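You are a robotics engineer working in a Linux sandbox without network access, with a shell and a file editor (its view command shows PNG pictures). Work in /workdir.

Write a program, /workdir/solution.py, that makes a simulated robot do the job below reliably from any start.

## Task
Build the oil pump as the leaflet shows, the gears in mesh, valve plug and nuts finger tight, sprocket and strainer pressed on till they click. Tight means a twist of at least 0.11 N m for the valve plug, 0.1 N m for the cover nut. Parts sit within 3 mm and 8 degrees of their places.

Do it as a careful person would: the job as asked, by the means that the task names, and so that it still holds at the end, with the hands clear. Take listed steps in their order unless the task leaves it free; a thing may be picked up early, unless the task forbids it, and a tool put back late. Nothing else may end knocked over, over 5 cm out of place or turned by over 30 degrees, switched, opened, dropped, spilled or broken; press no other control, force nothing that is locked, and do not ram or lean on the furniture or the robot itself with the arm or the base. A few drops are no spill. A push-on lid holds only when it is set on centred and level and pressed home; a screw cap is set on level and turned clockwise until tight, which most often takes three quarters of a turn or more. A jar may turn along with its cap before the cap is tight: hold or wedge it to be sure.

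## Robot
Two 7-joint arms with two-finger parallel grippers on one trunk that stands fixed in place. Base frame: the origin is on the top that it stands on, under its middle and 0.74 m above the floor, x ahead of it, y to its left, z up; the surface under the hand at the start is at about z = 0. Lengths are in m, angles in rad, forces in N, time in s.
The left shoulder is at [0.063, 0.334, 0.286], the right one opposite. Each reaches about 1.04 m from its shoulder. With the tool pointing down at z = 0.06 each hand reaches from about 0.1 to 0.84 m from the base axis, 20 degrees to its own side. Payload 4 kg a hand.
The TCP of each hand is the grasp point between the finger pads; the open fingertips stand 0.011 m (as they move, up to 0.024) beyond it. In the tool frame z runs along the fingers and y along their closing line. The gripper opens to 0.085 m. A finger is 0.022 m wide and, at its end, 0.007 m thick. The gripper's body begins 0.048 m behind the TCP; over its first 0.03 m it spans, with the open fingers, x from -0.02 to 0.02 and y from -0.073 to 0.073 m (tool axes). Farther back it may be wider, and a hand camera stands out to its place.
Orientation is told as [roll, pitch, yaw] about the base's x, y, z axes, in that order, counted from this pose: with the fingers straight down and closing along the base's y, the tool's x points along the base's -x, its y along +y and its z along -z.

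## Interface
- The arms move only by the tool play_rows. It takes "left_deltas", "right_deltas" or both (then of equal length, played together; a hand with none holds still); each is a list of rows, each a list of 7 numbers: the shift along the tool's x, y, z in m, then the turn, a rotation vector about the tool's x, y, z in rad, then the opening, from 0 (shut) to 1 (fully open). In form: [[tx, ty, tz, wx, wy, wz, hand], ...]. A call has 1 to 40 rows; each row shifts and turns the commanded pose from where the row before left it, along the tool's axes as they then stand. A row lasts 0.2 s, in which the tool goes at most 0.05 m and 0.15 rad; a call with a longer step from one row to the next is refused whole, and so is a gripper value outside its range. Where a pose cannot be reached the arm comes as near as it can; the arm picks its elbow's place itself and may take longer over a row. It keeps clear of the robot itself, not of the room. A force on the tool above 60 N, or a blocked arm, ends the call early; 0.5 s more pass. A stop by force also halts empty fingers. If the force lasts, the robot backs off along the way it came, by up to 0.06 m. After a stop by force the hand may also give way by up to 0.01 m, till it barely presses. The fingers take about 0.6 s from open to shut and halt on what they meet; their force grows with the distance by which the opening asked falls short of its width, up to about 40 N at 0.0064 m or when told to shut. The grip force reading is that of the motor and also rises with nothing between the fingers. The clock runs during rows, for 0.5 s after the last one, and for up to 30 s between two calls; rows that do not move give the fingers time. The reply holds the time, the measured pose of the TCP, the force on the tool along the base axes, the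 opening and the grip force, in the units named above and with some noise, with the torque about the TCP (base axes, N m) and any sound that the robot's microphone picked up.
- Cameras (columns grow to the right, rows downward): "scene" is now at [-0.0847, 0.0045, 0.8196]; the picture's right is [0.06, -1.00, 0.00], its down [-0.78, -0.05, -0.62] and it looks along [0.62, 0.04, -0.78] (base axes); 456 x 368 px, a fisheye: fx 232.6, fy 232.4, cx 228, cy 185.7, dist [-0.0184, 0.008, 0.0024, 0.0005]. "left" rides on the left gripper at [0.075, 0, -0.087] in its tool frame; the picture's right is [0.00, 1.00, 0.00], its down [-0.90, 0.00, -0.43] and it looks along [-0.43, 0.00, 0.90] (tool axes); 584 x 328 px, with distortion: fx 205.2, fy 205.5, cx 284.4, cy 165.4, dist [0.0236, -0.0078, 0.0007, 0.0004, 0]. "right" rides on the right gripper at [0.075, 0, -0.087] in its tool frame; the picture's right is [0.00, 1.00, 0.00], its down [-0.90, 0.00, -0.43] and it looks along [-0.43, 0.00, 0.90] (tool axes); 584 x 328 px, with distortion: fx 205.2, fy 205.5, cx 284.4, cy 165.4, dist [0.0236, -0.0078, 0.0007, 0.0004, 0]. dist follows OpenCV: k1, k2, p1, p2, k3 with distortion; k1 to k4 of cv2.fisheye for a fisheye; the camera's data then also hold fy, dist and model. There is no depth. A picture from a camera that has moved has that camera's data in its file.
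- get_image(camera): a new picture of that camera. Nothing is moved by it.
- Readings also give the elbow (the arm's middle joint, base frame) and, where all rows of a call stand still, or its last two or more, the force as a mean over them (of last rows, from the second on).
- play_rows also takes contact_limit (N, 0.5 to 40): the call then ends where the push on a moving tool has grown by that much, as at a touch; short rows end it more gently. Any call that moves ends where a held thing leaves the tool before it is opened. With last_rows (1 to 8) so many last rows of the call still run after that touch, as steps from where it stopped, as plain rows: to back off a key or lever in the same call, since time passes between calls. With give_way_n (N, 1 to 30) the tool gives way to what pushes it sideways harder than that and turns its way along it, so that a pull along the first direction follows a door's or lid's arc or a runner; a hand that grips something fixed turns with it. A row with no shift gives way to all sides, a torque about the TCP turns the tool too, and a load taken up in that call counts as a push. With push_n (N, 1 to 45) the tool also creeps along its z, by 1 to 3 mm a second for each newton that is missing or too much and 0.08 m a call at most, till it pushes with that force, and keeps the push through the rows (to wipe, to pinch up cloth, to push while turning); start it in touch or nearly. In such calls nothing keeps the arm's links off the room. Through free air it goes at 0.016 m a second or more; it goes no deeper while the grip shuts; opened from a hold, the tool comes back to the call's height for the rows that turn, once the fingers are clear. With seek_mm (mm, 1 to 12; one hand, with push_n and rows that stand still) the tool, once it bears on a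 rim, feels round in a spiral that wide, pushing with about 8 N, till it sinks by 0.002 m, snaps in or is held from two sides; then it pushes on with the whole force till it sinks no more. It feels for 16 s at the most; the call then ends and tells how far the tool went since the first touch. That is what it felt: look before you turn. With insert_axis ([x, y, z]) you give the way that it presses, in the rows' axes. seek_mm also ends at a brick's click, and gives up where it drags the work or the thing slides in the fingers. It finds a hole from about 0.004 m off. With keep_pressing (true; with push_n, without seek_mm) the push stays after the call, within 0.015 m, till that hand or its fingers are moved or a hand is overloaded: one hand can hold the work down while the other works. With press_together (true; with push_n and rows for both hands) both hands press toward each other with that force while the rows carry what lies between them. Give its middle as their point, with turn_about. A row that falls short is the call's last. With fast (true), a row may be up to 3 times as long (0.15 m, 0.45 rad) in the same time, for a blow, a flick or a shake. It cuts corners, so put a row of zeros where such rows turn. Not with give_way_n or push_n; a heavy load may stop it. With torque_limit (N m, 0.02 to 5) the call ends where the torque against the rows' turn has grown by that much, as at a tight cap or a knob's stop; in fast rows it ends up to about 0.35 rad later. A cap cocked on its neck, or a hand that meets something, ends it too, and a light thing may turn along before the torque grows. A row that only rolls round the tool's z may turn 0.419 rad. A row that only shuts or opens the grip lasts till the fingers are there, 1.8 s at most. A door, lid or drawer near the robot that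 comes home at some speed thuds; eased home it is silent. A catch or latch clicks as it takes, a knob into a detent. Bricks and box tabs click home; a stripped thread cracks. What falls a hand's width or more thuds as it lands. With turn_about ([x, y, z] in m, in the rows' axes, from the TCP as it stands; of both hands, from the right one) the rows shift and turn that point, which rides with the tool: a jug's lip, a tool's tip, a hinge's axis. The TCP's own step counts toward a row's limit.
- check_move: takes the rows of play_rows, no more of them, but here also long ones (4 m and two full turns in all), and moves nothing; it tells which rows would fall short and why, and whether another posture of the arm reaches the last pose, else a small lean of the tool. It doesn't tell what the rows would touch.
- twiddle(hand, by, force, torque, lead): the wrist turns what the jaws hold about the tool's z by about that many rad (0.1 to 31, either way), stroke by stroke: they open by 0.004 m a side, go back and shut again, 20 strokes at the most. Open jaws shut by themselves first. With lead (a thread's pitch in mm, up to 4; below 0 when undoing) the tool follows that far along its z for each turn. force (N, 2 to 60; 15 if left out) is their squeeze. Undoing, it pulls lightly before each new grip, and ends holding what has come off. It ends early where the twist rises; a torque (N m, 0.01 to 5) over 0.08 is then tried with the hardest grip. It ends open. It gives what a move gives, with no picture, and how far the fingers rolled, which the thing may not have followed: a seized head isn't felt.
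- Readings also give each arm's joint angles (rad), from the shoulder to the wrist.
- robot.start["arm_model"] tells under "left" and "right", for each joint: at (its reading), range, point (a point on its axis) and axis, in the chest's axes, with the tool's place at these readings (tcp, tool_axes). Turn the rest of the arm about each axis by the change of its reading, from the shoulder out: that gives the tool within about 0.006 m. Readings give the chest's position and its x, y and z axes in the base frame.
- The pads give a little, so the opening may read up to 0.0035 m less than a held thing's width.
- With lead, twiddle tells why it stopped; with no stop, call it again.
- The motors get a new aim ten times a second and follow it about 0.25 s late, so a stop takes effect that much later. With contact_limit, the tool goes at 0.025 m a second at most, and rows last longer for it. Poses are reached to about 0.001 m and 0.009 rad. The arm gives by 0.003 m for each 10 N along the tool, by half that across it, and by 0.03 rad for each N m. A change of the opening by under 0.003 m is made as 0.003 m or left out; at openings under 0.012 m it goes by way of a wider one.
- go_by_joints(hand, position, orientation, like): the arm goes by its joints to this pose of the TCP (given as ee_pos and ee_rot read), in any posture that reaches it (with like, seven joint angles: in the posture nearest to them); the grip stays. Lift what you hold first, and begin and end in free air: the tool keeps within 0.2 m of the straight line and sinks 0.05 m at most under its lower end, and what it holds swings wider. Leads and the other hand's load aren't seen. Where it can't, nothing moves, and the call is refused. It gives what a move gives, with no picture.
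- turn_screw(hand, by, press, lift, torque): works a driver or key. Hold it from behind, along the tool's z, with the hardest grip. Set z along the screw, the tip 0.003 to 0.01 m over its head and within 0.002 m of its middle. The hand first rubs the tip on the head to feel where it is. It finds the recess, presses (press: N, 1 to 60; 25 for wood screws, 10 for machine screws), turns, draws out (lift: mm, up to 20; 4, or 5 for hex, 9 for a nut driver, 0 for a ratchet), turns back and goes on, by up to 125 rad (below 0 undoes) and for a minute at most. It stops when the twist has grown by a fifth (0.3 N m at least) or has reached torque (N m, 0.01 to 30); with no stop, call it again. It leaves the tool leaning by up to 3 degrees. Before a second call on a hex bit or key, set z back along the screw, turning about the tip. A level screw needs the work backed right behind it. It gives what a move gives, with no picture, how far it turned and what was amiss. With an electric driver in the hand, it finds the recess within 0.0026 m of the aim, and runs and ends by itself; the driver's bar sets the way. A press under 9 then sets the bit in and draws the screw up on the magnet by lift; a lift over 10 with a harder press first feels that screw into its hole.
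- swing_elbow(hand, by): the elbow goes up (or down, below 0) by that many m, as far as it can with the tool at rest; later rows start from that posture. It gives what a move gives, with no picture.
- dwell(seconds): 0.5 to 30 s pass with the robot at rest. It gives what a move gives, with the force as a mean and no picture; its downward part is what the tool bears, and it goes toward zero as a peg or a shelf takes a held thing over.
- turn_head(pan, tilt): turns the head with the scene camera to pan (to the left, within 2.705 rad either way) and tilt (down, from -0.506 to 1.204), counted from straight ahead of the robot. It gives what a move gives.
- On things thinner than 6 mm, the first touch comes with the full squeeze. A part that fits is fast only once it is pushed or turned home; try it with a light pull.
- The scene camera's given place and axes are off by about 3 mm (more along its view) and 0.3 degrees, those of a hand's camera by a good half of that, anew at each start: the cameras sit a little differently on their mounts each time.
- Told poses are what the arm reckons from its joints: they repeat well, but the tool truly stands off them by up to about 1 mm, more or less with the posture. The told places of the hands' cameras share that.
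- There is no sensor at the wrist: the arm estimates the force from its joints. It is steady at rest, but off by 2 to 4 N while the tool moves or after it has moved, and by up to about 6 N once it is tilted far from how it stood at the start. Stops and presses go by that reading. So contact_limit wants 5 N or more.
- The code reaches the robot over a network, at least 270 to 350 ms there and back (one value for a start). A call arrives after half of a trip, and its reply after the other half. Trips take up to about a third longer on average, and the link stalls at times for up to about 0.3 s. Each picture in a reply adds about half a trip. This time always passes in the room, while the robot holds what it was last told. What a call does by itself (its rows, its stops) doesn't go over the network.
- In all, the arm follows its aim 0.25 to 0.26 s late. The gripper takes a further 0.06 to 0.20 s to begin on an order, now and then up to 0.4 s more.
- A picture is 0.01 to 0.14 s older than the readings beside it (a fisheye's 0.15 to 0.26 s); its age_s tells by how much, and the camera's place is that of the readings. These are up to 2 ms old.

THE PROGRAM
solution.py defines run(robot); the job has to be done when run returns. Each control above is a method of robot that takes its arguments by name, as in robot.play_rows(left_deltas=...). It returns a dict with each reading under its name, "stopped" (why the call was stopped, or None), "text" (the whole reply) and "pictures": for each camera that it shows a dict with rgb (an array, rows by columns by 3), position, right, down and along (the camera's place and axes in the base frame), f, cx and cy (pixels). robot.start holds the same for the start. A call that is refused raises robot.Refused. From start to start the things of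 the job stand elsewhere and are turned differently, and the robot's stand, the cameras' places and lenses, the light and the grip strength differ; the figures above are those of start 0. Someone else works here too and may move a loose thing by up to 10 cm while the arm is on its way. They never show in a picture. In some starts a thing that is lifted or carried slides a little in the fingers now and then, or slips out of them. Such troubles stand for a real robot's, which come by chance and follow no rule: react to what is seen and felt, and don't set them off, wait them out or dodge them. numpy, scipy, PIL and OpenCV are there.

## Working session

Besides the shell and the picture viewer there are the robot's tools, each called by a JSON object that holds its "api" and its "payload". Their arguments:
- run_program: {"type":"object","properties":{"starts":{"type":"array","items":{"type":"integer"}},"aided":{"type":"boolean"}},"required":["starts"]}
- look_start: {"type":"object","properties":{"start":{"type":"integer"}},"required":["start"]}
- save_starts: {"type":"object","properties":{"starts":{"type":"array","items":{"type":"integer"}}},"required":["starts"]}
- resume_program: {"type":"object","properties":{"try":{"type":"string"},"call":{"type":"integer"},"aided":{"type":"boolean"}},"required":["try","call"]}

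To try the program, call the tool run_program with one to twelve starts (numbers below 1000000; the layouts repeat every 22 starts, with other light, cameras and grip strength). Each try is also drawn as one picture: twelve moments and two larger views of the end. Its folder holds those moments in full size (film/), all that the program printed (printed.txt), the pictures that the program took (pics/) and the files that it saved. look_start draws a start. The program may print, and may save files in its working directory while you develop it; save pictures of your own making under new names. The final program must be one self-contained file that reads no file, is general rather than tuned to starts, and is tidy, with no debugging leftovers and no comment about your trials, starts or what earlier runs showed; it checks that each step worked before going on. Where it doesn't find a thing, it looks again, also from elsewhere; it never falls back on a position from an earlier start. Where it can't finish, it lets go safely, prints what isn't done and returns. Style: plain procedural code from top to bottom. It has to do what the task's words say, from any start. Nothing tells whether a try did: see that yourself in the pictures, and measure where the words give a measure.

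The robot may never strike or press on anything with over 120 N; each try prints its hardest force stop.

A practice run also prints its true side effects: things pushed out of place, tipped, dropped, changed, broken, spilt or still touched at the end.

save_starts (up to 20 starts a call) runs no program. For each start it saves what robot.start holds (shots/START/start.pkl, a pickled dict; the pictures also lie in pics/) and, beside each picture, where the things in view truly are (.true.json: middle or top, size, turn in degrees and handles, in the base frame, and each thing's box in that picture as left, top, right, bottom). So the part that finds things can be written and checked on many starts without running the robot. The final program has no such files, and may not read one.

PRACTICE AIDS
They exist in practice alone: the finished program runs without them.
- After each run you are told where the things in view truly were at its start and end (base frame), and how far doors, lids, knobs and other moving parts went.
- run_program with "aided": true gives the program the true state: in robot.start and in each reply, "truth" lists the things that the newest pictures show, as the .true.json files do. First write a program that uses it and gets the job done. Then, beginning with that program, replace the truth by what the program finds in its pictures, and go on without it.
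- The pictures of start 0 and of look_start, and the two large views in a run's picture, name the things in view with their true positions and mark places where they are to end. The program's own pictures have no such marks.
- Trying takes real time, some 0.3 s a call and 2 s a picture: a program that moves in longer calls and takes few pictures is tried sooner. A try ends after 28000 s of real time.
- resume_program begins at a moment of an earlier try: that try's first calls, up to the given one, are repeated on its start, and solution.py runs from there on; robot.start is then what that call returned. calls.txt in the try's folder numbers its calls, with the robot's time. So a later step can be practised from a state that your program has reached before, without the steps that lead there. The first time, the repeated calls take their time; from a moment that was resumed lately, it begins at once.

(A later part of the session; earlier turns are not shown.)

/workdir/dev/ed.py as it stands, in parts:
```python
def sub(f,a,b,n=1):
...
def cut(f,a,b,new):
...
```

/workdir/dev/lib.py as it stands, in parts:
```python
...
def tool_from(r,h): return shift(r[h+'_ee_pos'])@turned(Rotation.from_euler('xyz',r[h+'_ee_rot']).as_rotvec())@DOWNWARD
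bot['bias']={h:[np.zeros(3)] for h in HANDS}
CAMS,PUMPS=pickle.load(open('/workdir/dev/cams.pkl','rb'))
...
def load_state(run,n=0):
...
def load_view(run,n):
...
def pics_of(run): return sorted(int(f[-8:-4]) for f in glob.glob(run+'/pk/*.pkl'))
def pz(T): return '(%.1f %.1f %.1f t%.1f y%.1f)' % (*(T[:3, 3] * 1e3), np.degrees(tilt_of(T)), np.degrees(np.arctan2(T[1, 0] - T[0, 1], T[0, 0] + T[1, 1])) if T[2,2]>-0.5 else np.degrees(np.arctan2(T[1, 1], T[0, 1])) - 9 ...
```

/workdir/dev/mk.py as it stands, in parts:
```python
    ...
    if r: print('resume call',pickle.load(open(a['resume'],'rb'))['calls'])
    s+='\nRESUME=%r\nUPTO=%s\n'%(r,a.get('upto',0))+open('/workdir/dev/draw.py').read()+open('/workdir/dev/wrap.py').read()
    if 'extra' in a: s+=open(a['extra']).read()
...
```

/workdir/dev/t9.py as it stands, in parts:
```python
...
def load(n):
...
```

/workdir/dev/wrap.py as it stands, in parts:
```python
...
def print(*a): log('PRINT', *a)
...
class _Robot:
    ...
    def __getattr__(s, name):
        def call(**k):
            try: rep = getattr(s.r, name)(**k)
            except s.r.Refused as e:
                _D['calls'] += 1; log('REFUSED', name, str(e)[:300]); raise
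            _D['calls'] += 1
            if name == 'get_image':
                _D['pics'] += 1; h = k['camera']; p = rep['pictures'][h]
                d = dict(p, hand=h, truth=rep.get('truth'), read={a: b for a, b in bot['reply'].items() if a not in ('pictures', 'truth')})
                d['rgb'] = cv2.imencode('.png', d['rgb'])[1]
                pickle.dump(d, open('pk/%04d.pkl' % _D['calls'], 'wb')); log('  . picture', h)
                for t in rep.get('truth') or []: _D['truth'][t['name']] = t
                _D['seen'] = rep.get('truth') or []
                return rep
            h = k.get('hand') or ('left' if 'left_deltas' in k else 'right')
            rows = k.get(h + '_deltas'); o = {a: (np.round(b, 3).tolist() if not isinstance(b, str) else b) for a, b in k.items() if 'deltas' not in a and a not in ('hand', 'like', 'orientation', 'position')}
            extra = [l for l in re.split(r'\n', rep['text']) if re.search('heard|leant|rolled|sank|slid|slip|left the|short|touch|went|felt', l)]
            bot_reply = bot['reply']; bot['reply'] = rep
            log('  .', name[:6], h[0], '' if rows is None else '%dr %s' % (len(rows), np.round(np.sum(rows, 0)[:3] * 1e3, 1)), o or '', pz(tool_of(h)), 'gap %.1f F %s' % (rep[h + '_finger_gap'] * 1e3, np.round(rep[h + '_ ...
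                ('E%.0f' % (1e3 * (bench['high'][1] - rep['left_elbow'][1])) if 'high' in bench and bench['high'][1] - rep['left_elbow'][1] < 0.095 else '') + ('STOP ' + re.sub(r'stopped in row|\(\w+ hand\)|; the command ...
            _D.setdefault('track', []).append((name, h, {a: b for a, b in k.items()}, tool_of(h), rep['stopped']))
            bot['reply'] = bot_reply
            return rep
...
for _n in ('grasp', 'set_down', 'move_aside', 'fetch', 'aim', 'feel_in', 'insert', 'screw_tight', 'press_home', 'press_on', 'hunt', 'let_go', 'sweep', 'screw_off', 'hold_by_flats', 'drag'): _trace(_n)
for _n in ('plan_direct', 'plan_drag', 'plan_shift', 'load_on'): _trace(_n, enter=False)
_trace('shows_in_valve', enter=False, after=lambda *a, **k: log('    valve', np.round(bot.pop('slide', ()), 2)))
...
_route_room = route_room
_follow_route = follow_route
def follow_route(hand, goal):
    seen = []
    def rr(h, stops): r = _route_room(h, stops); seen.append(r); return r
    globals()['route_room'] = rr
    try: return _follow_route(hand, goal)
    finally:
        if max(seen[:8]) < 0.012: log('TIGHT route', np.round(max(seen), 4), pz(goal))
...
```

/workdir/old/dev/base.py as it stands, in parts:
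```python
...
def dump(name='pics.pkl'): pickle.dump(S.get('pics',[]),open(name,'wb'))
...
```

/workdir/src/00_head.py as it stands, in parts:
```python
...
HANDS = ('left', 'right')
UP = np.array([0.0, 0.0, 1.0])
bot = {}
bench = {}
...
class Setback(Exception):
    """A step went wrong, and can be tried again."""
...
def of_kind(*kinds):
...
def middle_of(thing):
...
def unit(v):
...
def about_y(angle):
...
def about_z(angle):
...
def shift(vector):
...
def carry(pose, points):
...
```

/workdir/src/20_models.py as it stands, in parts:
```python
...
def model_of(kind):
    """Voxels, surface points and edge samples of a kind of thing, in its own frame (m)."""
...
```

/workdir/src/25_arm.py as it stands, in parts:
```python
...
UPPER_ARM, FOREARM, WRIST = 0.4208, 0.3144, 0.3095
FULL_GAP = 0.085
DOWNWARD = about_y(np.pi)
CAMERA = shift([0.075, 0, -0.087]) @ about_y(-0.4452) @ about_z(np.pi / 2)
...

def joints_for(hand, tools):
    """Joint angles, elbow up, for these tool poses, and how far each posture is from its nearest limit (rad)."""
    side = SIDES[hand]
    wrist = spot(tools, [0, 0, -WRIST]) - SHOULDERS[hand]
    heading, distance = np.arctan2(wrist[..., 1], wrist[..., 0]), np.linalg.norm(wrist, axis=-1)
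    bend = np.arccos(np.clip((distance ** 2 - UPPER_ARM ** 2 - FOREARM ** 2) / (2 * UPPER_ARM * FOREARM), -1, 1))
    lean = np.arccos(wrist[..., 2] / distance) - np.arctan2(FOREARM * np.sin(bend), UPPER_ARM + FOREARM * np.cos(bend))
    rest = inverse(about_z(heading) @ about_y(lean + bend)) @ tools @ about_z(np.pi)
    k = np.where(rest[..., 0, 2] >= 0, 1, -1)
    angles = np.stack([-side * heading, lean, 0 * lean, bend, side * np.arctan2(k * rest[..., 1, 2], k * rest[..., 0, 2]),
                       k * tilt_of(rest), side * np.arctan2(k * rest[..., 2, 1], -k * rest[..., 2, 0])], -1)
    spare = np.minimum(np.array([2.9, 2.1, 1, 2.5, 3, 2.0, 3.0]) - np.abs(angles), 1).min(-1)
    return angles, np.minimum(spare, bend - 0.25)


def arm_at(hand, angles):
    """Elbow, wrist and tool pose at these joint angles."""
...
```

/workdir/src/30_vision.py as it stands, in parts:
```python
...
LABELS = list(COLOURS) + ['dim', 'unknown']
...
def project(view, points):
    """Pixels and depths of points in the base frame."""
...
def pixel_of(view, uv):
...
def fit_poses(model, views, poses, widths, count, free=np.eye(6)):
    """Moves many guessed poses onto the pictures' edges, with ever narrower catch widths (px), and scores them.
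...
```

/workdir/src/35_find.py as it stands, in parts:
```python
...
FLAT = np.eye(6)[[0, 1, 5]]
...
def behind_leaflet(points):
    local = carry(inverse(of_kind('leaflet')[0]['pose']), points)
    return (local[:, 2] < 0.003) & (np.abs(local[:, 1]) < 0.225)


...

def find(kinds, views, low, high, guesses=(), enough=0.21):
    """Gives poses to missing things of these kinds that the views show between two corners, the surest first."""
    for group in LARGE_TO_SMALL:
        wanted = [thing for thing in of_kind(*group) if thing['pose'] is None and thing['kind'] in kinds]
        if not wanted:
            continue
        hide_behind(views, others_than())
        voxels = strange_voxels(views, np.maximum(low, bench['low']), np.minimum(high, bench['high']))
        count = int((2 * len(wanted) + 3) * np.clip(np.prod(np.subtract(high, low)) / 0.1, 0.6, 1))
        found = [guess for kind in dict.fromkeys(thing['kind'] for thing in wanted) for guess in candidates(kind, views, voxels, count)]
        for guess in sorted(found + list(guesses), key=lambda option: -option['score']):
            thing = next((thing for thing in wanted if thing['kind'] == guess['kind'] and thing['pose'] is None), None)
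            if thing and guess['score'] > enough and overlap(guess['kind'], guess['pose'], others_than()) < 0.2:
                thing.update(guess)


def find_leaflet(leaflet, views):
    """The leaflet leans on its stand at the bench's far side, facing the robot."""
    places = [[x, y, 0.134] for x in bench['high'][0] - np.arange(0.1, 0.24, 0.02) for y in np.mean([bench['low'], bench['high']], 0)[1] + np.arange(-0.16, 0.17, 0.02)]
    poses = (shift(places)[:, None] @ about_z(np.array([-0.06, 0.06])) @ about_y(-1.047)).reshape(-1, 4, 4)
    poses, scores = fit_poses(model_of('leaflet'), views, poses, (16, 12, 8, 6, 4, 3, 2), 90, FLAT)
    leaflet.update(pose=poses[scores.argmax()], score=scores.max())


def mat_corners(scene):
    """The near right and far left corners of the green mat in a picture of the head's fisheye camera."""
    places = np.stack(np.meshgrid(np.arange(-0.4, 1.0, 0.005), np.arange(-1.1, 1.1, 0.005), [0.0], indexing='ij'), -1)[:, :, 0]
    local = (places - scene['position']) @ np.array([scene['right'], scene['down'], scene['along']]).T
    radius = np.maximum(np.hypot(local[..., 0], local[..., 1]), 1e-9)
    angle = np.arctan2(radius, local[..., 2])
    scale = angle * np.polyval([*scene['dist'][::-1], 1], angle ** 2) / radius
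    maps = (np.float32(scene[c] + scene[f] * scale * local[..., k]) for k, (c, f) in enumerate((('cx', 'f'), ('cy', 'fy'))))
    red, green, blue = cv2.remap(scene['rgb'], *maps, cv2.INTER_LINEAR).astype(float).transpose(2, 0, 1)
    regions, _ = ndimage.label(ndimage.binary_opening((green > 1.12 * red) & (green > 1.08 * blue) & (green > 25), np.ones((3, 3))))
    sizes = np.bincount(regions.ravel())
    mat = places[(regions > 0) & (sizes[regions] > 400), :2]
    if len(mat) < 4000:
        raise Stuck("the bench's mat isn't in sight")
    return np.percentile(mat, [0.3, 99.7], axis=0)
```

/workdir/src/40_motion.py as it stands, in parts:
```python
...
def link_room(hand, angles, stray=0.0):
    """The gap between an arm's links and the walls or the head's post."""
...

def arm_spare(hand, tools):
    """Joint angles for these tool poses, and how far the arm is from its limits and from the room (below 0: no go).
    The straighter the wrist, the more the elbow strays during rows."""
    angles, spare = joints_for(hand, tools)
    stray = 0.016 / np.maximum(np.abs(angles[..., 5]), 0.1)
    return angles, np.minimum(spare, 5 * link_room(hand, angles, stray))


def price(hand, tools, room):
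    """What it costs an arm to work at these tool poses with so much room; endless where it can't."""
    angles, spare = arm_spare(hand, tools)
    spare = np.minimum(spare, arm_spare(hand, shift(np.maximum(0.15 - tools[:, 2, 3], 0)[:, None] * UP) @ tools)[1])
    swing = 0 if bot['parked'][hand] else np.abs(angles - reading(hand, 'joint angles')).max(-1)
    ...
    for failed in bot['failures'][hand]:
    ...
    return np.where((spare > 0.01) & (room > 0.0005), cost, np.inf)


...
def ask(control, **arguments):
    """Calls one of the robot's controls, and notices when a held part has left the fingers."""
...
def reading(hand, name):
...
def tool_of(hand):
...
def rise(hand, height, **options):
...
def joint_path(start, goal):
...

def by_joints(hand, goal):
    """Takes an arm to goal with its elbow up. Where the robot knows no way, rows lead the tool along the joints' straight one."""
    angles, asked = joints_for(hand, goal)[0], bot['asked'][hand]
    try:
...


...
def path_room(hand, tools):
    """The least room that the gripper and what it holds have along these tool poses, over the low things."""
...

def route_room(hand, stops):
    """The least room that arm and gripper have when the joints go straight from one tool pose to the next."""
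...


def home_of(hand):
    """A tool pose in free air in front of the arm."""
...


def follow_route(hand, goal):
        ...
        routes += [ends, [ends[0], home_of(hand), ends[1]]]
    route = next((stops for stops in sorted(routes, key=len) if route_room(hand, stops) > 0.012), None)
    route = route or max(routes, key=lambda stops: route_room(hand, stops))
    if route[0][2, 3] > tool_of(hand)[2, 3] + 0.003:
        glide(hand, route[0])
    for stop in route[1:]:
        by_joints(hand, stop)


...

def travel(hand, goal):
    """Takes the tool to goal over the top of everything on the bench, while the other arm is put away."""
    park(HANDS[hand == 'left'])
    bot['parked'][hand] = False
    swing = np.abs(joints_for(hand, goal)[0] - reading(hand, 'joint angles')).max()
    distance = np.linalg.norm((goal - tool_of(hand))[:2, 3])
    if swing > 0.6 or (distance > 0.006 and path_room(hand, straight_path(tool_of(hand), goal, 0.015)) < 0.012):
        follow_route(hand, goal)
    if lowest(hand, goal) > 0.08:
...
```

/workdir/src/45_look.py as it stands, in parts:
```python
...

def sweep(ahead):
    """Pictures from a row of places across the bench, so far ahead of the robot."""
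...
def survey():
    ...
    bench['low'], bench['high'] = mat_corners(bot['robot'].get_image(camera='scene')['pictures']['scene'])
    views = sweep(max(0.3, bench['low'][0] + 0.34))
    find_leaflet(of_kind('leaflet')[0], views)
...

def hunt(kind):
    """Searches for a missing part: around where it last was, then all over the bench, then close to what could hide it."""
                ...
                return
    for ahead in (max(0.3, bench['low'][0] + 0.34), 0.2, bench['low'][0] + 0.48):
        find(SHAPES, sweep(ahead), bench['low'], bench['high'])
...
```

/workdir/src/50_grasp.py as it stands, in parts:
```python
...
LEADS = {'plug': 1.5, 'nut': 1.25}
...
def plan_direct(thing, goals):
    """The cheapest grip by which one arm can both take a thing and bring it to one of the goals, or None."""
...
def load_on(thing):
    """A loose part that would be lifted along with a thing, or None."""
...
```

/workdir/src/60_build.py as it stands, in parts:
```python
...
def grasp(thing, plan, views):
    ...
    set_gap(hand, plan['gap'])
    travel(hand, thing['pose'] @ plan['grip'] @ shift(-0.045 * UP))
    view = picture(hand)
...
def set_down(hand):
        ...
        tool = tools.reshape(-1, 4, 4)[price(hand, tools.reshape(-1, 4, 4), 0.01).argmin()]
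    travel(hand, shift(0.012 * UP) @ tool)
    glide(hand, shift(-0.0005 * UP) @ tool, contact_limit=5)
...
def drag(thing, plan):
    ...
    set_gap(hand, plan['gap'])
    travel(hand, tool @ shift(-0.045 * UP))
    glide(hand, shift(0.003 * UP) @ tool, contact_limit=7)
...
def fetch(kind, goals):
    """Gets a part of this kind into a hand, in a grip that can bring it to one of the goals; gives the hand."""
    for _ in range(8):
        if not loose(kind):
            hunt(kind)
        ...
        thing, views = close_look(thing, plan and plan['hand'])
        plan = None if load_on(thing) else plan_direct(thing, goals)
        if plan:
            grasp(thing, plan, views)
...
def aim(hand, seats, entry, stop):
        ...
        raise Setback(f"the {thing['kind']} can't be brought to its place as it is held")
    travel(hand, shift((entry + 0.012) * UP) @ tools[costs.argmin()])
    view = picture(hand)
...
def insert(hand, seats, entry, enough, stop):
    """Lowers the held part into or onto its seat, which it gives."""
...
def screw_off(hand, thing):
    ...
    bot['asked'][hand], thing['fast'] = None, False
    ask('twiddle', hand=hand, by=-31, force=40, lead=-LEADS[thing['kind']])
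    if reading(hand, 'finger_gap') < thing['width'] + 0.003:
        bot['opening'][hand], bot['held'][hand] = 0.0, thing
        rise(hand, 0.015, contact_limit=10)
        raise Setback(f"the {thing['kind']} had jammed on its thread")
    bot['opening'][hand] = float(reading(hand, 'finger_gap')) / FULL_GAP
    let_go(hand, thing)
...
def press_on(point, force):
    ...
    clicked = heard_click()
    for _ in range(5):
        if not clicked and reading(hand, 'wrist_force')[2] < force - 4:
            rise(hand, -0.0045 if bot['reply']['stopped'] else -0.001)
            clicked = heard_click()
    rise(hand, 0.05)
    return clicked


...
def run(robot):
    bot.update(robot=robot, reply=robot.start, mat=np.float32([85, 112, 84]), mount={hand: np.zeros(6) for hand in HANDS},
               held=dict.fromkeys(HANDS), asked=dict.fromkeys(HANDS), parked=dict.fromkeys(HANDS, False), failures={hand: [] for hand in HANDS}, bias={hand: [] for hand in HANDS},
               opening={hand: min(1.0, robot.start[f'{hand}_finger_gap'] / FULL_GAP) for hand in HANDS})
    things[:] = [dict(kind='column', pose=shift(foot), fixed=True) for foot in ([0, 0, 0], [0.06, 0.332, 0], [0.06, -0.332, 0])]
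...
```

```bash
cd /workdir && awk '$1>=262 && $1<=282' runs/024_start16/log.txt | cut -c1-240; grep -h " E[0-9]" runs/02[34]*/log.txt | cut -c1-160 | awk '{for(i=1;i<=NF;i++) if($i ~ /^E[0-9]+/){e=substr($i,2)+0; if(e<88) print}}' | head -40
```

```text
 262  531.8        . play_r l 5r [ 75. -75.   0.]  (245.1 -55.5 105.7 t179.8 y60.2) gap 84.9 F [-0.5  1.8  0.3]  
 263  531.8        . picture left
 264  533.4        . play_r l 1r [ 0.   0.  -7.6]  (245.0 -55.1 113.0 t180.0 y60.2) gap 84.9 F [ 1.3  1.5 -1.3]  
 265  537.9        . go_by_ l   (244.0 20.0 117.4 t151.5 y-209.9) gap 84.9 F [0.5 2.9 1.3]  
 266  539.0        . play_r l 1r [ 6.7  0.  12.3]  (243.9 20.6 102.8 t151.3 y-209.9) gap 84.9 F [-1.   0.2  1. ]  
 267  539.0        . picture left
 267  539.0     < look [ 0.1747 -0.0261  0.0104] None 0.0950 = <3> [0.5s]
 267  539.0    < inspect = <3> [1.2s]
 267  539.0        near pump(286.5 -162.0 0.0 t0.0 y-90.0) s0.42 
 267  539.0        near gear block(255.7 103.4 0.0 t0.0 y90.1) s0.74  true-est [ 1.3 -0.4 -0. ] tilt 0/0
 267  539.0        near plug(174.8 -26.4 21.3 t180.0 y-14.8) s0.60  true-est [1.2 0.4 0.6] tilt 180/180
 267  539.0        missing []
 267  539.0    < load_on plug(174.8 -26.4 21.3 t180.0 y-14.8) s0.60 = None [0.0s]
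 267  539.0    < plan_direct plug(174.8 -26.4 21.3 t180.0 y-14.8) s0.60 <24> = None [0.0s]
 267  539.0    > move_aside plug(174.8 -26.4 21.3 t180.0 y-14.8) s0.60 <3>
 267  539.0     < load_on plug(174.8 -26.4 21.3 t180.0 y-14.8) s0.60 = None [0.0s]
 267  539.0     < plan_shift plug(174.8 -26.4 21.3 t180.0 y-14.8) s0.60 = plan[left c7.53 w22.5 gap36.5 (-3.4 16.4 -4.4 t51.1 y-78.1)] [1.2s]
 267  539.0     > grasp plug(174.8 -26.4 21.3 t180.0 y-14.8) s0.60 plan[left c7.53 w22.5 gap36.5 (-3.4 16.4 -4.4 t51.1 y-78.1)] <3>
 268  543.4        . play_r l 2r [0. 0. 0.]  (243.9 20.3 103.0 t151.4 y-210.1) gap 36.3 F [-0.8  0.2  1. ]  
 269  544.6        . play_r l 2r [-23.   0. -42.]  (244.4 20.3 151.0 t151.6 y-209.9) gap 36.3 F [ 0.6  0.4 -1.9]  
 270  554.8        . go_by_ l   (198.0 19.7 148.7 t129.0 y63.5) gap 36.3 F [-0.9  1.   0.2]  
 271  557.9        . play_r l 4r [-73.4   0.   59.3] {'contact_limit': 10} (197.9 20.3 98.3 t129.3 y62.9) gap 36.3 F [0.3 0.4 1.1] E45STOP  3 : the arm was blocked (upper arm on something outside) the left upper arm leant on something, up t
 271  557.9  PRINT Trying again: the hand met something on its way down.
 272  559.1    . play_r l 2r [ -0.   0. -30.]  (196.7 24.4 104.4 t129.1 y62.3) gap 36.3 F [-0.5 -1.4 -0.8] E45STOP  2 : the arm was blocked (upper arm on something outside) the left upper arm leant on something, up to 23 N
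 272  559.1  > fit_part plug (82.0000, 0, 58.5000) 0.0085 0.0068 0.0010
 272  559.1   > fetch plug <24>
 272  559.1    < plan_direct plug(174.8 -26.4 21.3 t180.0 y-14.8) s0.60 <24> = None [0.0s]
 272  559.1    > inspect [ 0.1748 -0.0264  0.0104] None
 273  561.7        . play_r l 8r [ 154.5   -0.3 -125.4]  (197.5 24.7 303.2 t129.4 y62.6) gap 36.3 F [-1.   0.5 -0.8] E82 the left upper arm leant on something, up to 8 N
 274  566.1        . go_by_ l   (249.3 15.9 303.4 t179.7 y30.0) gap 36.3 F [0.3 1.5 2.9]  
 275  568.5        . play_r l 8r [  0.   0. 198.]  (248.5 16.2 105.1 t179.9 y29.9) gap 36.3 F [-0.7  0.8 -0.9]  
 276  570.2        . play_r l 2r [0. 0. 0.]  (248.9 16.4 104.9 t179.9 y29.9) gap 85.1 F [-0.5  1.  -0.9]  
 277  570.2        . picture left
 278  572.7        . play_r l 6r [ 94.9 -91.9  -0. ]  (184.5 -101.3 104.9 t179.8 y0.0) gap 85.1 F [0.2 0.1 1.4]  
 279  572.7        . picture left
 280  575.5        . play_r l 6r [  0. 150.   0.]  (184.8 48.7 104.9 t179.8 y0.1) gap 85.1 F [ 0.5  0.  -0.8]  
 281  575.5        . picture left
 281  575.5     < look [ 0.1748 -0.0264  0.0104] None 0.0950 = <3> [0.5s]
 281  575.5    < inspect = <3> [1.3s]
 281  575.5        near pump(286.5 -162.0 0.0 t0.0 y-90.0) s0.42 
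 281  575.5        near gear block(255.7 103.4 0.0 t0.0 y90.1) s0.74  true-est [ 1.3 -0.4 -0. ] tilt 0/0
 281  575.5        near plug(175.0 -26.3 21.3 t180.0 y-13.5) s0.66  true-est [1.  0.3 0.6] tilt 180/180
 281  575.5        missing []
 281  575.5    < load_on plug(175.0 -26.3 21.3 t180.0 y-13.5) s0.66 = None [0.0s]
 281  575.5    < plan_direct plug(175.0 -26.3 21.3 t180.0 y-13.5) s0.66 <24> = None [0.0s]
 281  575.5    > move_aside plug(175.0 -26.3 21.3 t180.0 y-13.5) s0.66 <3>
 281  575.5     < load_on plug(175.0 -26.3 21.3 t180.0 y-13.5) s0.66 = None [0.0s]
 281  575.5     < plan_shift plug(175.0 -26.3 21.3 t180.0 y-13.5) s0.66 = plan[left c8.18 w22.5 gap36.5 (-15.5 6.4 -4.4 t51.1 y-22.2)] [1.2s]
 281  575.5     > grasp plug(175.0 -26.3 21.3 t180.0 y-13.5) s0.66 plan[left c8.18 w22.5 gap36.5 (-15.5 6.4 -4.4 t51.1 y-22.2)] <3>
 282  580.2        . play_r l 2r [0. 0. 0.]  (184.9 48.4 104.9 t179.8 y0.1) gap 36.3 F [ 0.9  0.  -0.7]  
 271  557.9        . play_r l 4r [-73.4   0.   59.3] {'contact_limit': 10} (197.9 20.3 98.3 t129.3 y62.9) gap 36.3 F [0.3 0.4 1.1] E45STOP  3 : the arm was bloc
 272  559.1    . play_r l 2r [ -0.   0. -30.]  (196.7 24.4 104.4 t129.1 y62.3) gap 36.3 F [-0.5 -1.4 -0.8] E45STOP  2 : the arm was blocked (upper arm on someth
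 273  561.7        . play_r l 8r [ 154.5   -0.3 -125.4]  (197.5 24.7 303.2 t129.4 y62.6) gap 36.3 F [-1.   0.5 -0.8] E82 the left upper arm leant on something, 
 447 1284.3       . play_r l 9r [  -0.     0.  -204.3]  (149.9 75.4 304.5 t179.9 y-0.2) gap 26.5 F [0.1 1.6 0.3] E76 
 516 1574.8       . play_r l 9r [  -0.     0.  -204.3]  (159.9 76.1 304.3 t179.8 y0.1) gap 26.7 F [-0.2  0.4  0.7] E78 
```

```bash
cd /workdir && cat > dev/t22.py <<'E'
exec(open('/workdir/dev/lib.py').read())
run='runs/024_start16'; load_state(run)
T,G=pickle.load(open(run+'/track.pkl','rb'))
for name,h,k,tool,st in T:
    if h=='left' and abs(tool[0,3]-0.198)<0.002 and abs(tool[1,3]-0.021)<0.005:
        q,sp=joints_for(h,tool); e,w,_=arm_at(h,q); print(name,pz(tool),q,sp,'elbow',e,'wrist',w,'room',link_room(h,q),arm_spare(h,tool)[1],k.get('like'))
print(bench)
# deviation stats from pictures
rows=[]
for run in sorted(glob.glob('runs/02[234]*')):
    for n in pics_of(run):
        p=pickle.load(open('%s/pk/%04d.pkl'%(run,n),'rb'))
        if p['hand']!='left': continue
        r=p['read']; tool=tool_from(r,'left'); q,sp=joints_for('left',tool); e=arm_at('left',q)[0]
        rows.append((np.array(r['left_elbow'])[1]-e[1],np.linalg.norm(np.array(r['left_elbow'])-e),*q,*r['left_joint angles'],*tool[:3,3],n,int(run.split('start')[1])))
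rows=np.array(rows); pickle.dump(rows,open('dev/elbow.pkl','wb'))
print(len(rows),np.percentile(rows[:,0],[1,10,50,90,99,100]))
np.set_printoptions(precision=2)
for r in rows[np.argsort(-rows[:,1])[:25]]: print('%.3f %.3f'%tuple(r[:2]),r[2:9],r[9:16],r[16:19],r[19:].astype(int))
E
python3 dev/t22.py; python3 - <<'E'
import pickle
s=pickle.load(open('/workdir/shots/0/start.pkl','rb'))
for j in s['arm_model']['left']['joints'] if isinstance(s['arm_model']['left'],dict) and 'joints' in s['arm_model']['left'] else s['arm_model']['left']: print(j)
E
```

```text
go_by_joints (198.0 19.7 148.7 t129.0 y63.5) [ 0.3699  0.5129  0.      2.4456 -1.3332  0.9205  2.9078] 0.0544161618872252 elbow [0.2525 0.2553 0.6526] wrist [0.3059 0.2346 0.3435] room 0.10466129256231721 0.0544161618872252 [0.36792690438400877, 0.5159605334430187, 0.0, 2.445741446937325, -1.3338321439123022, 0.9216992389813693, 2.916158892282025]
play_rows (197.9 20.3 98.3 t129.3 y62.9) [ 0.3721  0.697   0.      2.4621 -1.4866  0.8834 -3.1158] -0.11578769445201864 elbow [0.3116 0.2318 0.6087] wrist [0.3065 0.2338 0.2943] room 0.1282128509674485 -0.11578769445201864 None
play_rows (196.7 24.4 104.4 t129.1 y62.3) [ 0.3575  0.6776  0.      2.4606 -1.4433  0.8894  3.1388] -0.13880303827570506 elbow [0.3071 0.2377 0.6138] wrist [0.3081 0.2373 0.2994] room 0.12231393232940391 -0.13880303827570506 None
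play_rows (197.5 24.7 303.2 t129.4 y62.6) [ 0.3594  0.0648  0.      2.2214 -0.9579  1.2165  2.2159] 0.2785980309710312 elbow [0.0855 0.3204 0.7059] wrist [0.3077 0.2369 0.4997] room 0.03959095598206791 0.13219036640879864 None
go_by_joints (198.7 18.7 117.1 t151.4 y-240.1) [ 1.1214  0.6859  0.      1.6723 -0.0347  1.2815 -0.0549] 0.7184825704129005 elbow [0.1758 0.0899 0.6116] wrist [ 0.2722 -0.1099  0.3889] room 0.08245467044025649 0.4122733522012825 [1.1199735087476879, 0.6869141897621138, 0.0, 1.671795012503745, -0.03637443105077473, 1.2819498100198365, -0.05352748096932016]
play_rows (198.8 18.4 103.1 t151.3 y-240.2) [ 1.122   0.712   0.      1.6794 -0.0345  1.2504 -0.0527] 0.7496341313883608 elbow [0.1793 0.0823 0.6046] wrist [ 0.2723 -0.1108  0.3746] room 0.08226930212219781 0.41134651061098904 None
play_rows (198.9 18.3 103.3 t151.4 y-240.1) [ 1.1214  0.7104  0.      1.6807 -0.0351  1.2486 -0.0537] 0.7513555067231004 elbow [0.1792 0.0828 0.605 ] wrist [ 0.2724 -0.1103  0.3751] room 0.08243074759867032 0.4121537379933516 None
play_rows (198.7 18.9 129.0 t151.4 y-240.1) [ 1.1212  0.6658  0.      1.6631 -0.0344  1.3108 -0.0558] 0.6891864450214924 elbow [0.173  0.0959 0.6169] wrist [ 0.2722 -0.1097  0.4008] room 0.08276662912071626 0.4138331456035813 None
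{'low': array([-0.045, -0.75 ]), 'high': array([0.74, 0.43])}
1646 [-0.0112  0.0012  0.0039  0.0091  0.0225  0.0329]
-0.182 0.192 [ 0.13  0.63  0.    2.38  1.32 -0.41  0.09] [ 0.79  0.82  0.94  2.41 -1.68  1.05  3.06] [0.4  0.16 0.04] [570  18]
0.029 0.093 [ 1.25  0.86  0.    1.76  0.97 -0.15 -0.27] [ 0.99  0.91 -0.41  1.75 -1.   -0.16  1.88] [ 0.23 -0.3   0.04] [531   0]
0.029 0.093 [ 1.24  0.75  0.    1.86  1.04 -0.15 -0.34] [ 0.95  0.81 -0.43  1.84 -1.03 -0.15  1.88] [ 0.23 -0.27  0.07] [527   0]
0.016 0.064 [1.27 0.71 0.   1.33 0.   1.1  0.83] [ 1.06  0.74 -0.38  1.32  0.28  1.13  0.63] [ 0.23 -0.2   0.15] [341   9]
0.028 0.063 [ 1.05  0.52  0.    1.57 -0.    1.05  0.52] [ 0.79  0.56 -0.41  1.56  0.24  1.07  0.31] [ 0.3  -0.09  0.18] [17 15]
0.027 0.062 [ 1.08  0.74  0.    1.27 -0.    1.14  1.02] [ 0.88  0.78 -0.37  1.25  0.28  1.16  0.82] [ 0.33 -0.17  0.15] [339   9]
0.020 0.060 [1.18 0.56 0.   1.64 0.   0.94 0.38] [ 0.95  0.59 -0.36  1.63  0.24  0.96  0.17] [ 0.24 -0.11  0.15] [535  11]
0.032 0.059 [ 0.96  0.5   0.    1.74 -0.    0.9   0.6 ] [ 0.71  0.54 -0.36  1.73  0.23  0.92  0.39] [ 0.31 -0.04  0.15] [531  11]
0.033 0.058 [ 0.93  0.71  0.    1.34 -0.    1.09  0.64] [ 0.74  0.74 -0.34  1.33  0.25  1.11  0.46] [ 0.39 -0.11  0.15] [533  11]
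0.013 0.058 [ 1.34  0.79  0.    1.87 -1.32  0.34 -1.16] [ 1.17  0.82 -0.26  1.87 -0.99  0.18 -1.42] [ 0.09 -0.23  0.03] [465  18]
0.032 0.056 [0.93 0.36 0.   1.84 0.   0.94 0.64] [ 0.61  0.4  -0.42  1.83  0.2   0.96  0.45] [0.3  0.01 0.19] [15 15]
0.023 0.055 [1.1  0.62 0.   1.4  0.01 1.13 0.46] [ 0.91  0.65 -0.33  1.39  0.22  1.15  0.3 ] [ 0.3  -0.14  0.18] [17 12]
0.012 0.051 [1.32 0.5  0.   1.93 0.   0.7  0.24] [ 1.1   0.53 -0.3   1.93  0.23  0.72  0.03] [ 0.16 -0.06  0.11] [171  16]
0.025 0.051 [1.01 0.44 0.   1.7  0.01 0.99 0.56] [ 0.76  0.47 -0.35  1.7   0.19  1.01  0.39] [ 0.3  -0.04  0.18] [15 12]
-0.040 0.045 [0.48 0.52 0.   2.12 0.02 1.   0.03] [ 0.71  0.53  0.33  2.13 -0.12  1.01  0.22] [0.25 0.24 0.1 ] [663   8]
0.017 0.044 [ 1.13  0.7   0.    1.24 -0.    1.2   0.44] [ 0.99  0.72 -0.26  1.23  0.18  1.22  0.32] [ 0.3  -0.18  0.19] [17 17]
0.021 0.044 [ 1.05  0.52  0.    1.58 -0.    1.05  0.53] [ 0.86  0.54 -0.28  1.57  0.16  1.06  0.39] [ 0.3  -0.08  0.18] [15 17]
0.020 0.044 [1.06 0.53 0.   1.56 0.   1.06 0.51] [ 0.88  0.55 -0.27  1.55  0.16  1.07  0.38] [ 0.3  -0.09  0.19] [15  6]
0.020 0.044 [1.05 0.53 0.   1.56 0.   1.06 0.52] [ 0.88  0.55 -0.27  1.55  0.16  1.07  0.39] [ 0.3  -0.09  0.19] [15  8]
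0.020 0.043 [1.06 0.53 0.   1.55 0.   1.06 0.51] [ 0.89  0.55 -0.26  1.54  0.16  1.07  0.38] [ 0.3  -0.09  0.18] [15  0]
0.017 0.043 [1.14 0.72 0.   1.21 0.   1.22 0.43] [ 1.01  0.73 -0.26  1.2   0.18  1.23  0.31] [ 0.3  -0.19  0.19] [17  6]
0.017 0.043 [ 1.14  0.67  0.    1.4  -0.    1.07  0.43] [ 1.    0.69 -0.24  1.39  0.17  1.08  0.3 ] [ 0.29 -0.16  0.15] [240   6]
0.017 0.043 [ 1.14  0.68  0.    1.39 -0.    1.07  0.43] [ 1.    0.69 -0.24  1.39  0.17  1.08  0.3 ] [ 0.29 -0.16  0.15] [229  14]
0.016 0.043 [1.14 0.72 0.   1.2  0.   1.22 0.43] [ 1.01  0.74 -0.25  1.19  0.18  1.23  0.31] [ 0.3  -0.19  0.18] [17  0]
0.019 0.042 [1.05 0.52 0.   1.57 0.   1.06 0.52] [ 0.88  0.54 -0.26  1.56  0.15  1.07  0.39] [ 0.3  -0.09  0.19] [15 18]
at
range
point
axis
slides
tcp
tool_axes
```

```bash
cd /workdir && cat dev/ed.py && python3 - <<'E'
import sys; sys.path.insert(0,'dev')
from ed import *
sub('25','''def joints_for(hand, tools):
    """Joint angles, elbow up, for these tool poses, and how far each posture is from its nearest limit (rad)."""
''','''def joints_for(hand, tools, like=UNBENT):
    """Joint angles, elbow up, for these tool poses, and how far each posture is from its nearest limit (rad).
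    The wrist is turned as it would be after a short move from the posture like."""
''')
sub('25','''    k = np.where(rest[..., 0, 2] >= 0, 1, -1)
''','''    k = np.where(rest[..., 0, 2] * np.cos(like[..., 4]) + rest[..., 1, 2] * np.sin(side * like[..., 4]) >= 0, 1, -1)
''')
sub('25','''    spare = np.minimum(np.array([2.9''','''    angles = like + (angles - like + np.pi) % (2 * np.pi) - np.pi
    spare = np.minimum(np.array([2.9''')
sub('25','''FULL_GAP = 0.085
''','''UNBENT = np.zeros(7)
FULL_GAP = 0.085
''')
sub('40','def arm_spare(hand, tools):','def arm_spare(hand, tools, like=UNBENT):')
sub('40','''    angles, spare = joints_for(hand, tools)
    stray''','''    angles, spare = joints_for(hand, tools, like)
    stray''')
sub('40','''[:, None] * UP) @ tools)[1])''','''[:, None] * UP) @ tools, angles)[1])''')
sub('40','''def by_joints(hand, goal):''','''def by_joints(hand, goal, like=UNBENT):''')
sub('40','''joints_for(hand, goal)[0], bot['asked'][hand]''','''joints_for(hand, goal, like)[0], bot['asked'][hand]''')
cut('40','def route_room(hand, stops):','def home_of','''def route_room(hand, stops, like):
    """The least room that arm and gripper have when the joints go straight from one tool pose to the next."""
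    now = reading(hand, 'joint angles')
    angles, spare = arm_spare(hand, np.array(stops), np.array([now] + [UNBENT] * (len(stops) - 2) + [like]))
    angles[0] += now - joints_for(hand, tool_of(hand), now)[0]
    spare[0] = max(spare[0], 0.0008) if stops[0][2, 3] > tool_of(hand)[2, 3] + 0.03 else 1
    path = np.concatenate([joint_path(a, b) for a, b in zip(angles, angles[1:])])
    return min(path_room(hand, arm_at(hand, path)[2]), link_room(hand, path).min() + 0.015, 10 * spare.min())


''')
sub('40','def follow_route(hand, goal):','def follow_route(hand, goal, like=UNBENT):')
sub('40','route_room(hand, stops) >','route_room(hand, stops, like) >')
sub('40','stops: route_room(hand, stops))','stops: route_room(hand, stops, like))')
sub('40','''    for stop in route[1:]:
        by_joints(hand, stop)
''','''    for stop in route[1:-1]:
        by_joints(hand, stop)
    by_joints(hand, route[-1], like)
''')
sub('40','''def travel(hand, goal):
    """Takes the tool to goal over the top of everything on the bench, while the other arm is put away."""
''','''def travel(hand, goal, then=None):
    """Takes the tool to goal over the top of everything on the bench, in a posture from which it can go on to the
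    pose then. The other arm is put away."""
''')
sub('40','''    swing = np.abs(joints_for(hand, goal)[0] - reading(hand, 'joint angles')).max()
''','''    like = joints_for(hand, goal if then is None else then)[0]
    swing = np.abs(joints_for(hand, goal, like)[0] - reading(hand, 'joint angles')).max()
''')
sub('40','''< 0.012):
        follow_route(hand, goal)''','''< 0.012):
        follow_route(hand, goal, like)''')
sub('60',"travel(hand, thing['pose'] @ plan['grip'] @ shift(-0.045 * UP))","travel(hand, thing['pose'] @ plan['grip'] @ shift(-0.045 * UP), thing['pose'] @ plan['grip'])")
sub('60',"travel(hand, shift(0.012 * UP) @ tool)","travel(hand, shift(0.012 * UP) @ tool, tool)")
sub('60',"travel(hand, tool @ shift(-0.045 * UP))","travel(hand, tool @ shift(-0.045 * UP), tool)")
sub('60',"travel(hand, shift((entry + 0.012) * UP) @ tools[costs.argmin()])","travel(hand, shift((entry + 0.012) * UP) @ tools[costs.argmin()], ends[costs.argmin()])")
s=open('dev/wrap.py').read()
s=s.replace("def follow_route(hand, goal):","def follow_route(hand, goal, like=UNBENT):").replace("def rr(h, stops): r = _route_room(h, stops)","def rr(h, stops, l): r = _route_room(h, stops, l)").replace("_follow_route(hand, goal)","_follow_route(hand, goal, like)")
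s=s.replace("tool_of(h), rep['stopped']))","tool_of(h), rep['stopped'], rep[h + '_joint angles']))")
open('dev/wrap.py','w').write(s)
E
grep -n "travel(" src/*.py
```

```text
def sub(f,a,b,n=1):
    import glob
    f=glob.glob('/workdir/src/%s*'%f)[0] if f[0].isdigit() else f; s=open(f).read()
    assert s.count(a)>=1 and (n==0 or s.count(a)==n),(f,a,s.count(a)); open(f,'w').write(s.replace(a,b))
def cut(f,a,b,new):
    import glob
    f=glob.glob('/workdir/src/%s*'%f)[0] if f[0].isdigit() else f; s=open(f).read()
    i=s.index(a); j=s.index(b,i+1) if b else len(s); open(f,'w').write(s[:i]+new+s[j:])
src/40_motion.py:212:def travel(hand, goal, then=None):
src/45_look.py:13:                travel(hand, goal)
src/45_look.py:26:                travel(hand, goal)
src/45_look.py:81:            travel(hand, tools[k])
src/60_build.py:9:    travel(hand, thing['pose'] @ plan['grip'] @ shift(-0.045 * UP), thing['pose'] @ plan['grip'])
src/60_build.py:104:    travel(hand, shift(0.012 * UP) @ tool, tool)
src/60_build.py:127:    travel(hand, tool @ shift(-0.045 * UP), tool)
src/60_build.py:200:    travel(hand, shift((entry + 0.012) * UP) @ tools[costs.argmin()], ends[costs.argmin()])
src/60_build.py:277:    travel(hand, shift(0.015 * UP) @ tools[k])
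src/60_build.py:317:    travel(hand, shift(0.015 * UP) @ tools[price(hand, tools, room).argmin()])
```

```bash
cd /workdir && python3 - <<'E'
import sys; sys.path.insert(0,'dev')
from ed import *
cut('35','def find_leaflet','def mat_corners','''def find_leaflet(leaflet, views):
    """The leaflet leans on its stand at the bench's far side, facing the robot. Its lower edge is found first, then its sides."""
    model, middle = model_of('leaflet'), (bench['low'][1] + bench['high'][1]) / 2
    places = [[x, y, 0.134] for x in bench['high'][0] - np.arange(0.1, 0.24, 0.02) for y in middle + np.arange(-0.16, 0.17, 0.02)]
    poses = (shift(places)[:, None] @ about_z(np.array([-0.06, 0.06])) @ about_y(-1.047)).reshape(-1, 4, 4)
    poses, scores = fit_poses(model, views, poses, (16, 12, 8, 6, 4, 3, 2), 90, FLAT)
    poses = poses[scores.argmax()] @ shift([[x, y, 0] for x in (-0.012, 0, 0.012) for y in np.arange(-0.12, 0.121, 0.008)])
    poses[:, 2, 3] = 0.134
    poses, scores = fit_poses(model, views, poses, (5, 4, 3, 2, 2), 300, FLAT)
    spots = np.array([[x, y, 0] for x in (-0.14, -0.125, -0.11) for y in (-0.235, -0.22, -0.2, -0.185, 0.185, 0.2, 0.22, 0.235)])
    right = seen = 0
    for view in views:
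        row, column, inside = pixel_of(view, project(view, carry(poses, spots))[0])
        inside &= view['fingers'][row, column] > 0
        right += (inside & ((view['labels'][row, column] == LABELS.index('mat')) == (np.abs(spots[:, 1]) > 0.21))).sum(1)
        seen += inside.sum(1)
    scores *= right / (seen + 1)
    leaflet.update(pose=poses[scores.argmax()], score=scores.max())


''')
E
cat > dev/t23.py <<'E'
exec(open('/workdir/dev/lib.py').read())
import os
done=set()
for run in sorted(glob.glob('/workdir/runs/0[12]*'),reverse=True):
    st=run.split('start')[1]
    if st in done or not os.path.exists(run+'/state_0.pkl') or not os.path.exists(run+'/pk/0007.pkl'): continue
    done.add(st)
    S=load_state(run); L=of_kind('leaflet')[0]; old=L['pose']; bot['mount']={h:np.zeros(6) for h in HANDS}
    V=[load_view(run,n) for n in pics_of(run)[1:13]]
    tr=[t for v in V for t in v['truth'] or [] if t['name']=='leaflet'][0]
    t=time.time(); find_leaflet(L,V)
    e=lambda p:np.round((p[:2,3]+0.022*unit(p[:2,0])-tr['centre'][:2])*1e3,1)
    print(st,'old',e(old),'new',e(L['pose']),'%.2f'%L['score'],'yaw %.1f'%(np.degrees(np.arctan2(L['pose'][1,0],L['pose'][0,0]))-tr['yaw']-90),'%.1fs'%(time.time()-t))
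E
python3 dev/t23.py
```

```text
8 old [ 2.  -1.5] new [2.  3.2] 0.53 yaw -0.4 0.8s
7 old [-1.8  1.2] new [-1.8  1.6] 0.51 yaw 0.1 0.8s
18 old [0.1 0.2] new [0.1 0.1] 0.44 yaw -0.1 0.8s
17 old [ 3.4 46.9] new [ 2.3 -0.5] 0.48 yaw -0.1 0.8s
16 old [-0.2 -1.1] new [-0.2 -1.1] 0.57 yaw -0.3 0.8s
13 old [3.7 9.9] new [3.3 0.6] 0.59 yaw 0.3 0.8s
9 old [-2.   1.7] new [5.1 0.5] 0.48 yaw -0.9 0.7s
12 old [-0.3  1.6] new [-0.3  1.6] 0.49 yaw 0.1 0.7s
11 old [-1.2 -0.1] new [-0.8 -0.4] 0.49 yaw 0.8 0.8s
10 old [-4.2  2. ] new [ 5.3 -0.2] 0.50 yaw -0.0 0.7s
0 old [ 0.7 -3.3] new [ 0.7 -3.3] 0.45 yaw -0.6 0.6s
6 old [3.4 0.3] new [ 3.3 -0.1] 0.52 yaw -0.5 0.6s
15 old [-1.4 -0.2] new [-1.3 -0.6] 0.43 yaw 0.1 0.8s
14 old [-0.3  2.3] new [11.5  3.1] 0.44 yaw -0.3 0.7s
1 old [1.5 0.7] new [1.5 0.6] 0.51 yaw 0.3 0.8s
5 old [2.9 0.6] new [9.3 0.9] 0.47 yaw -0.6 0.8s
4 old [0.6 3.4] new [0.6 3.3] 0.55 yaw -0.1 0.8s
3 old [-1.5  1.1] new [-1.4  1. ] 0.54 yaw 0.2 0.8s
```

```bash
cd /workdir && python3 - <<'E'
import sys; sys.path.insert(0,'dev')
from ed import *
sub('35','''    spots = np.array([[x, y, 0] for x in (-0.14, -0.125, -0.11) for y in (-0.235, -0.22, -0.2, -0.185, 0.185, 0.2, 0.22, 0.235)])
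''','''    spots = np.array([[x, y, 0] for x in (-0.16, -0.153, -0.144, -0.12) for y in (-0.235, -0.22, -0.2, -0.12, -0.04, 0.04, 0.12, 0.2, 0.22, 0.235)])
    beside = (np.abs(spots[:, :2]) > [0.1485, 0.21]).any(1)
''')
sub('35',"== (np.abs(spots[:, 1]) > 0.21))).sum(1)","== beside)).sum(1)")
sub('35',"scores *= right / (seen + 1)","scores *= (right / (seen + 1)) ** 2")
E
python3 dev/t23.py
```

```text
8 old [ 2.  -1.5] new [2.  3.2] 0.42 yaw -0.4 1.0s
7 old [-1.8  1.2] new [-1.8  1.6] 0.40 yaw 0.1 0.9s
18 old [0.1 0.2] new [0.1 0.1] 0.36 yaw -0.1 0.8s
17 old [ 3.4 46.9] new [-6.8 -1.4] 0.30 yaw 0.1 0.8s
16 old [-0.2 -1.1] new [-0.2 -1.1] 0.46 yaw -0.3 0.8s
13 old [3.7 9.9] new [3.3 0.6] 0.48 yaw 0.3 0.7s
9 old [-2.   1.7] new [-2.   1.3] 0.38 yaw -0.4 0.7s
12 old [-0.3  1.6] new [-0.3  1.6] 0.39 yaw 0.1 0.9s
11 old [-1.2 -0.1] new [-1.2 -0.2] 0.42 yaw 0.9 0.8s
10 old [-4.2  2. ] new [-4.1  2. ] 0.37 yaw 0.1 0.8s
0 old [ 0.7 -3.3] new [ 0.7 -3.3] 0.39 yaw -0.6 0.7s
6 old [3.4 0.3] new [ 3.3 -0.1] 0.43 yaw -0.5 0.7s
15 old [-1.4 -0.2] new [-1.3 -0.6] 0.33 yaw 0.1 0.9s
14 old [-0.3  2.3] new [3.8 2.7] 0.30 yaw 0.0 0.7s
1 old [1.5 0.7] new [1.5 0.6] 0.41 yaw 0.3 0.8s
5 old [2.9 0.6] new [-2.7  2.1] 0.32 yaw -0.1 0.8s
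4 old [0.6 3.4] new [0.6 3.3] 0.42 yaw -0.1 0.8s
3 old [-1.5  1.1] new [-1.4  1. ] 0.41 yaw 0.2 0.7s
```

```bash
cd /workdir && python3 - <<'E'
import sys; sys.path.insert(0,'dev')
from ed import *
sub('35',"(local[:, 2] < 0.003) & (np.abs(local[:, 1]) < 0.225)","(local[:, 2] < 0.006) & (np.abs(local[:, 1]) < 0.225)")
sub('35','''def find(kinds, views''','''def doubts_on(guess):
    """The scores that closer looks have given to this kind of thing at about this place, where they were poor."""
    return [doubted['score'] for doubted in bot['doubted']
            if doubted['kind'] == guess['kind'] and np.linalg.norm(middle_of(doubted) - middle_of(guess)) < 0.05]


def find(kinds, views''')
sub('35',"key=lambda option: -option['score']):\n            thing = next","key=lambda option: -min([option['score']] + doubts_on(option))):\n            thing = next")
sub('45','''def hunt(kind):''','''def is_doubtful(thing):
    """Whether a find fits so poorly, or has eluded the fingers so often, that it may be something else. The whole bench
    is then searched once for a better one."""
    misses = sum(np.linalg.norm(failed[:3, 3] - middle_of(thing)) < 0.05 for hand in HANDS for failed in bot['failures'][hand])
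    guess = dict(kind=thing['kind'], pose=thing['pose'], score=max(thing['score'] * 0.85 ** misses, 0.22))
    if guess['score'] > 0.36 or doubts_on(guess):
        return False
    bot['doubted'].append(guess)
    views = sweep(sweep_line())
    thing['pose'] = None
    find([thing['kind']], views, bench['low'], bench['high'], [guess])
    return True


def hunt(kind):''')
sub('45','''def sweep(ahead):''','''def sweep_line():
    return max(0.3, bench['low'][0] + 0.34)


def sweep(ahead):''')
sub('45',"sweep(max(0.3, bench['low'][0] + 0.34))","sweep(sweep_line())")
sub('45',"(max(0.3, bench['low'][0] + 0.34), 0.2,","(sweep_line(), 0.2,")
sub('60','''        plan = None if load_on(thing) else plan_direct(thing, goals)
''','''        if is_doubtful(thing):
            continue
        plan = None if load_on(thing) else plan_direct(thing, goals)
''')
sub('60',"    for _ in range(8):\n        if not loose","    for _ in range(10):\n        if not loose")
sub('60','''    ask('twiddle', hand=hand, by=-31, force=40, lead=-LEADS[thing['kind']])
    if reading(hand, 'finger_gap') < thing['width'] + 0.003:
        bot['opening'][hand], bot['held'][hand] = 0.0, thing
        rise(hand, 0.015, contact_limit=10)
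        raise Setback(f"the {thing['kind']} had jammed on its thread")
''','''    for _ in range(5):
        ask('twiddle', hand=hand, by=-31, force=40, lead=-LEADS[thing['kind']])
        if reading(hand, 'finger_gap') < thing['width'] + 0.003:
            bot['opening'][hand], bot['held'][hand] = 0.0, thing
            rise(hand, 0.015, contact_limit=10)
            raise Setback(f"the {thing['kind']} had jammed on its thread")
''')
sub('60','''               held=dict.fromkeys(HANDS), asked=dict.fromkeys(HANDS), parked=dict.fromkeys(HANDS, False), failures={hand: [] for hand in HANDS}, bias={hand: [] for hand in HANDS},
''','''               held=dict.fromkeys(HANDS), asked=dict.fromkeys(HANDS), parked=dict.fromkeys(HANDS, False), doubted=[],
               failures={hand: [] for hand in HANDS}, bias={hand: [] for hand in HANDS},
''')
s=open('dev/wrap.py').read()
s=s.replace("for _n in ('plan_direct', 'plan_drag', 'plan_shift', 'load_on')","for _n in ('plan_direct', 'plan_drag', 'plan_shift', 'load_on', 'is_doubtful')")
open('dev/wrap.py','w').write(s)
s=open('dev/lib.py').read()
s=s.replace("bot['bias']={h:[np.zeros(3)] for h in HANDS}","bot['bias']={h:[np.zeros(3)] for h in HANDS}; bot['doubted']=[]")
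open('dev/lib.py','w').write(s)
E
cat dev/x_undo.py; cat dev/t14.py | head -60; ls dev/found_*; cat dev/mk.py
```

```text
_hip = height_in_pump
_fake = dict(nut=3, plug=3, sprocket=1, gasket=1, cover=1)
def height_in_pump(thing, seat, hand):
    h = _hip(thing, seat, hand); k = thing['kind']
    if _fake.get(k) and abs(of_kind('pump')[0]['pose'][0, 3] - 0.237) < 0.005:
        _fake[k] -= 1; log('FAKE height', k)
        return None if k == 'gasket' else 0.004
    return h
import sys; sys.argv=sys.argv
__name__='x'; exec(open('/workdir/dev/t9.py').read())
p=load(int(sys.argv[1])); rng=np.random.default_rng(int(sys.argv[1]))
for kind,place,e,en,stop in STEPS:
    th=loose(kind)[0]; goals=shift(stop/1e3*UP)@p@seats_for(kind,place)
    if (len(sys.argv)<3 or kind in sys.argv[2:]) and (kind!='nut' or len(loose('nut'))==4):
        A=attitudes(kind); out=[]; spots=free_spots(th); seen=[]
        for a in A[rng.permutation(len(A))][:60]:
            q=rested(kind,shift(spots[rng.integers(2)])@a@about_z(rng.random()*6),[]); t=round(np.degrees(tilt_of(q))/6)*6
            if seen.count(t)>=(1 if t in (0,180) else 4): continue
            seen.append(t); th['pose']=other_way_up(kind,q) if kind in TWO_FACED and q[2,2]<0 else q; s='T%d'%t
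            for i in range(5):
                pl=plan_direct(th,goals)
                if pl: s+=' D%.1f'%pl['cost']; break
                pl=plan_shift(th)
                if not pl: s+=' NONE'; break
                P=free_spots(th); pose=next(x for x in (plan_set_down(pl['hand'],th,inverse(pl['grip']),pl['width'],P,o)[0] for o in (False,True)) if x is not None)
                s+=' w%d>%d(%.0f)'%(pl['width']*1e3,np.degrees(tilt_of(pose)),carry(pose,model_of(kind)['hull'])[:,2].min()*1e3); th['pose']=rested(kind,pose,[])
            else: s+=' LOOP'
            out.append(s)
        print(kind,' | '.join(sorted(out)),flush=True)
    th.update(pose=goals[0],fixed=True)
dev/found_0.pkl
dev/found_1.pkl
dev/found_14.pkl
dev/found_15.pkl
dev/found_2.pkl
dev/found_20.pkl
dev/found_5.pkl
dev/found_6.pkl
dev/found_7.pkl
dev/found_8.pkl
dev/found_9.pkl
# python3 dev/mk.py [final] [resume=runs/x/state_3.pkl] [upto=N] [extra=file]
import sys,glob,base64,zlib,pickle
a=dict((x.split('=')+[''])[:2] for x in sys.argv[1:])
s=''.join(open(f).read() for f in sorted(glob.glob('/workdir/src/*.py')))
if 'final' not in a:
    r=base64.b64encode(zlib.compress(open(a['resume'],'rb').read())).decode() if 'resume' in a else ''
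    if r: print('resume call',pickle.load(open(a['resume'],'rb'))['calls'])
    s+='\nRESUME=%r\nUPTO=%s\n'%(r,a.get('upto',0))+open('/workdir/dev/draw.py').read()+open('/workdir/dev/wrap.py').read()
    if 'extra' in a: s+=open(a['extra']).read()
open('/workdir/solution.py','w').write(s); compile(s,'solution.py','exec')
```

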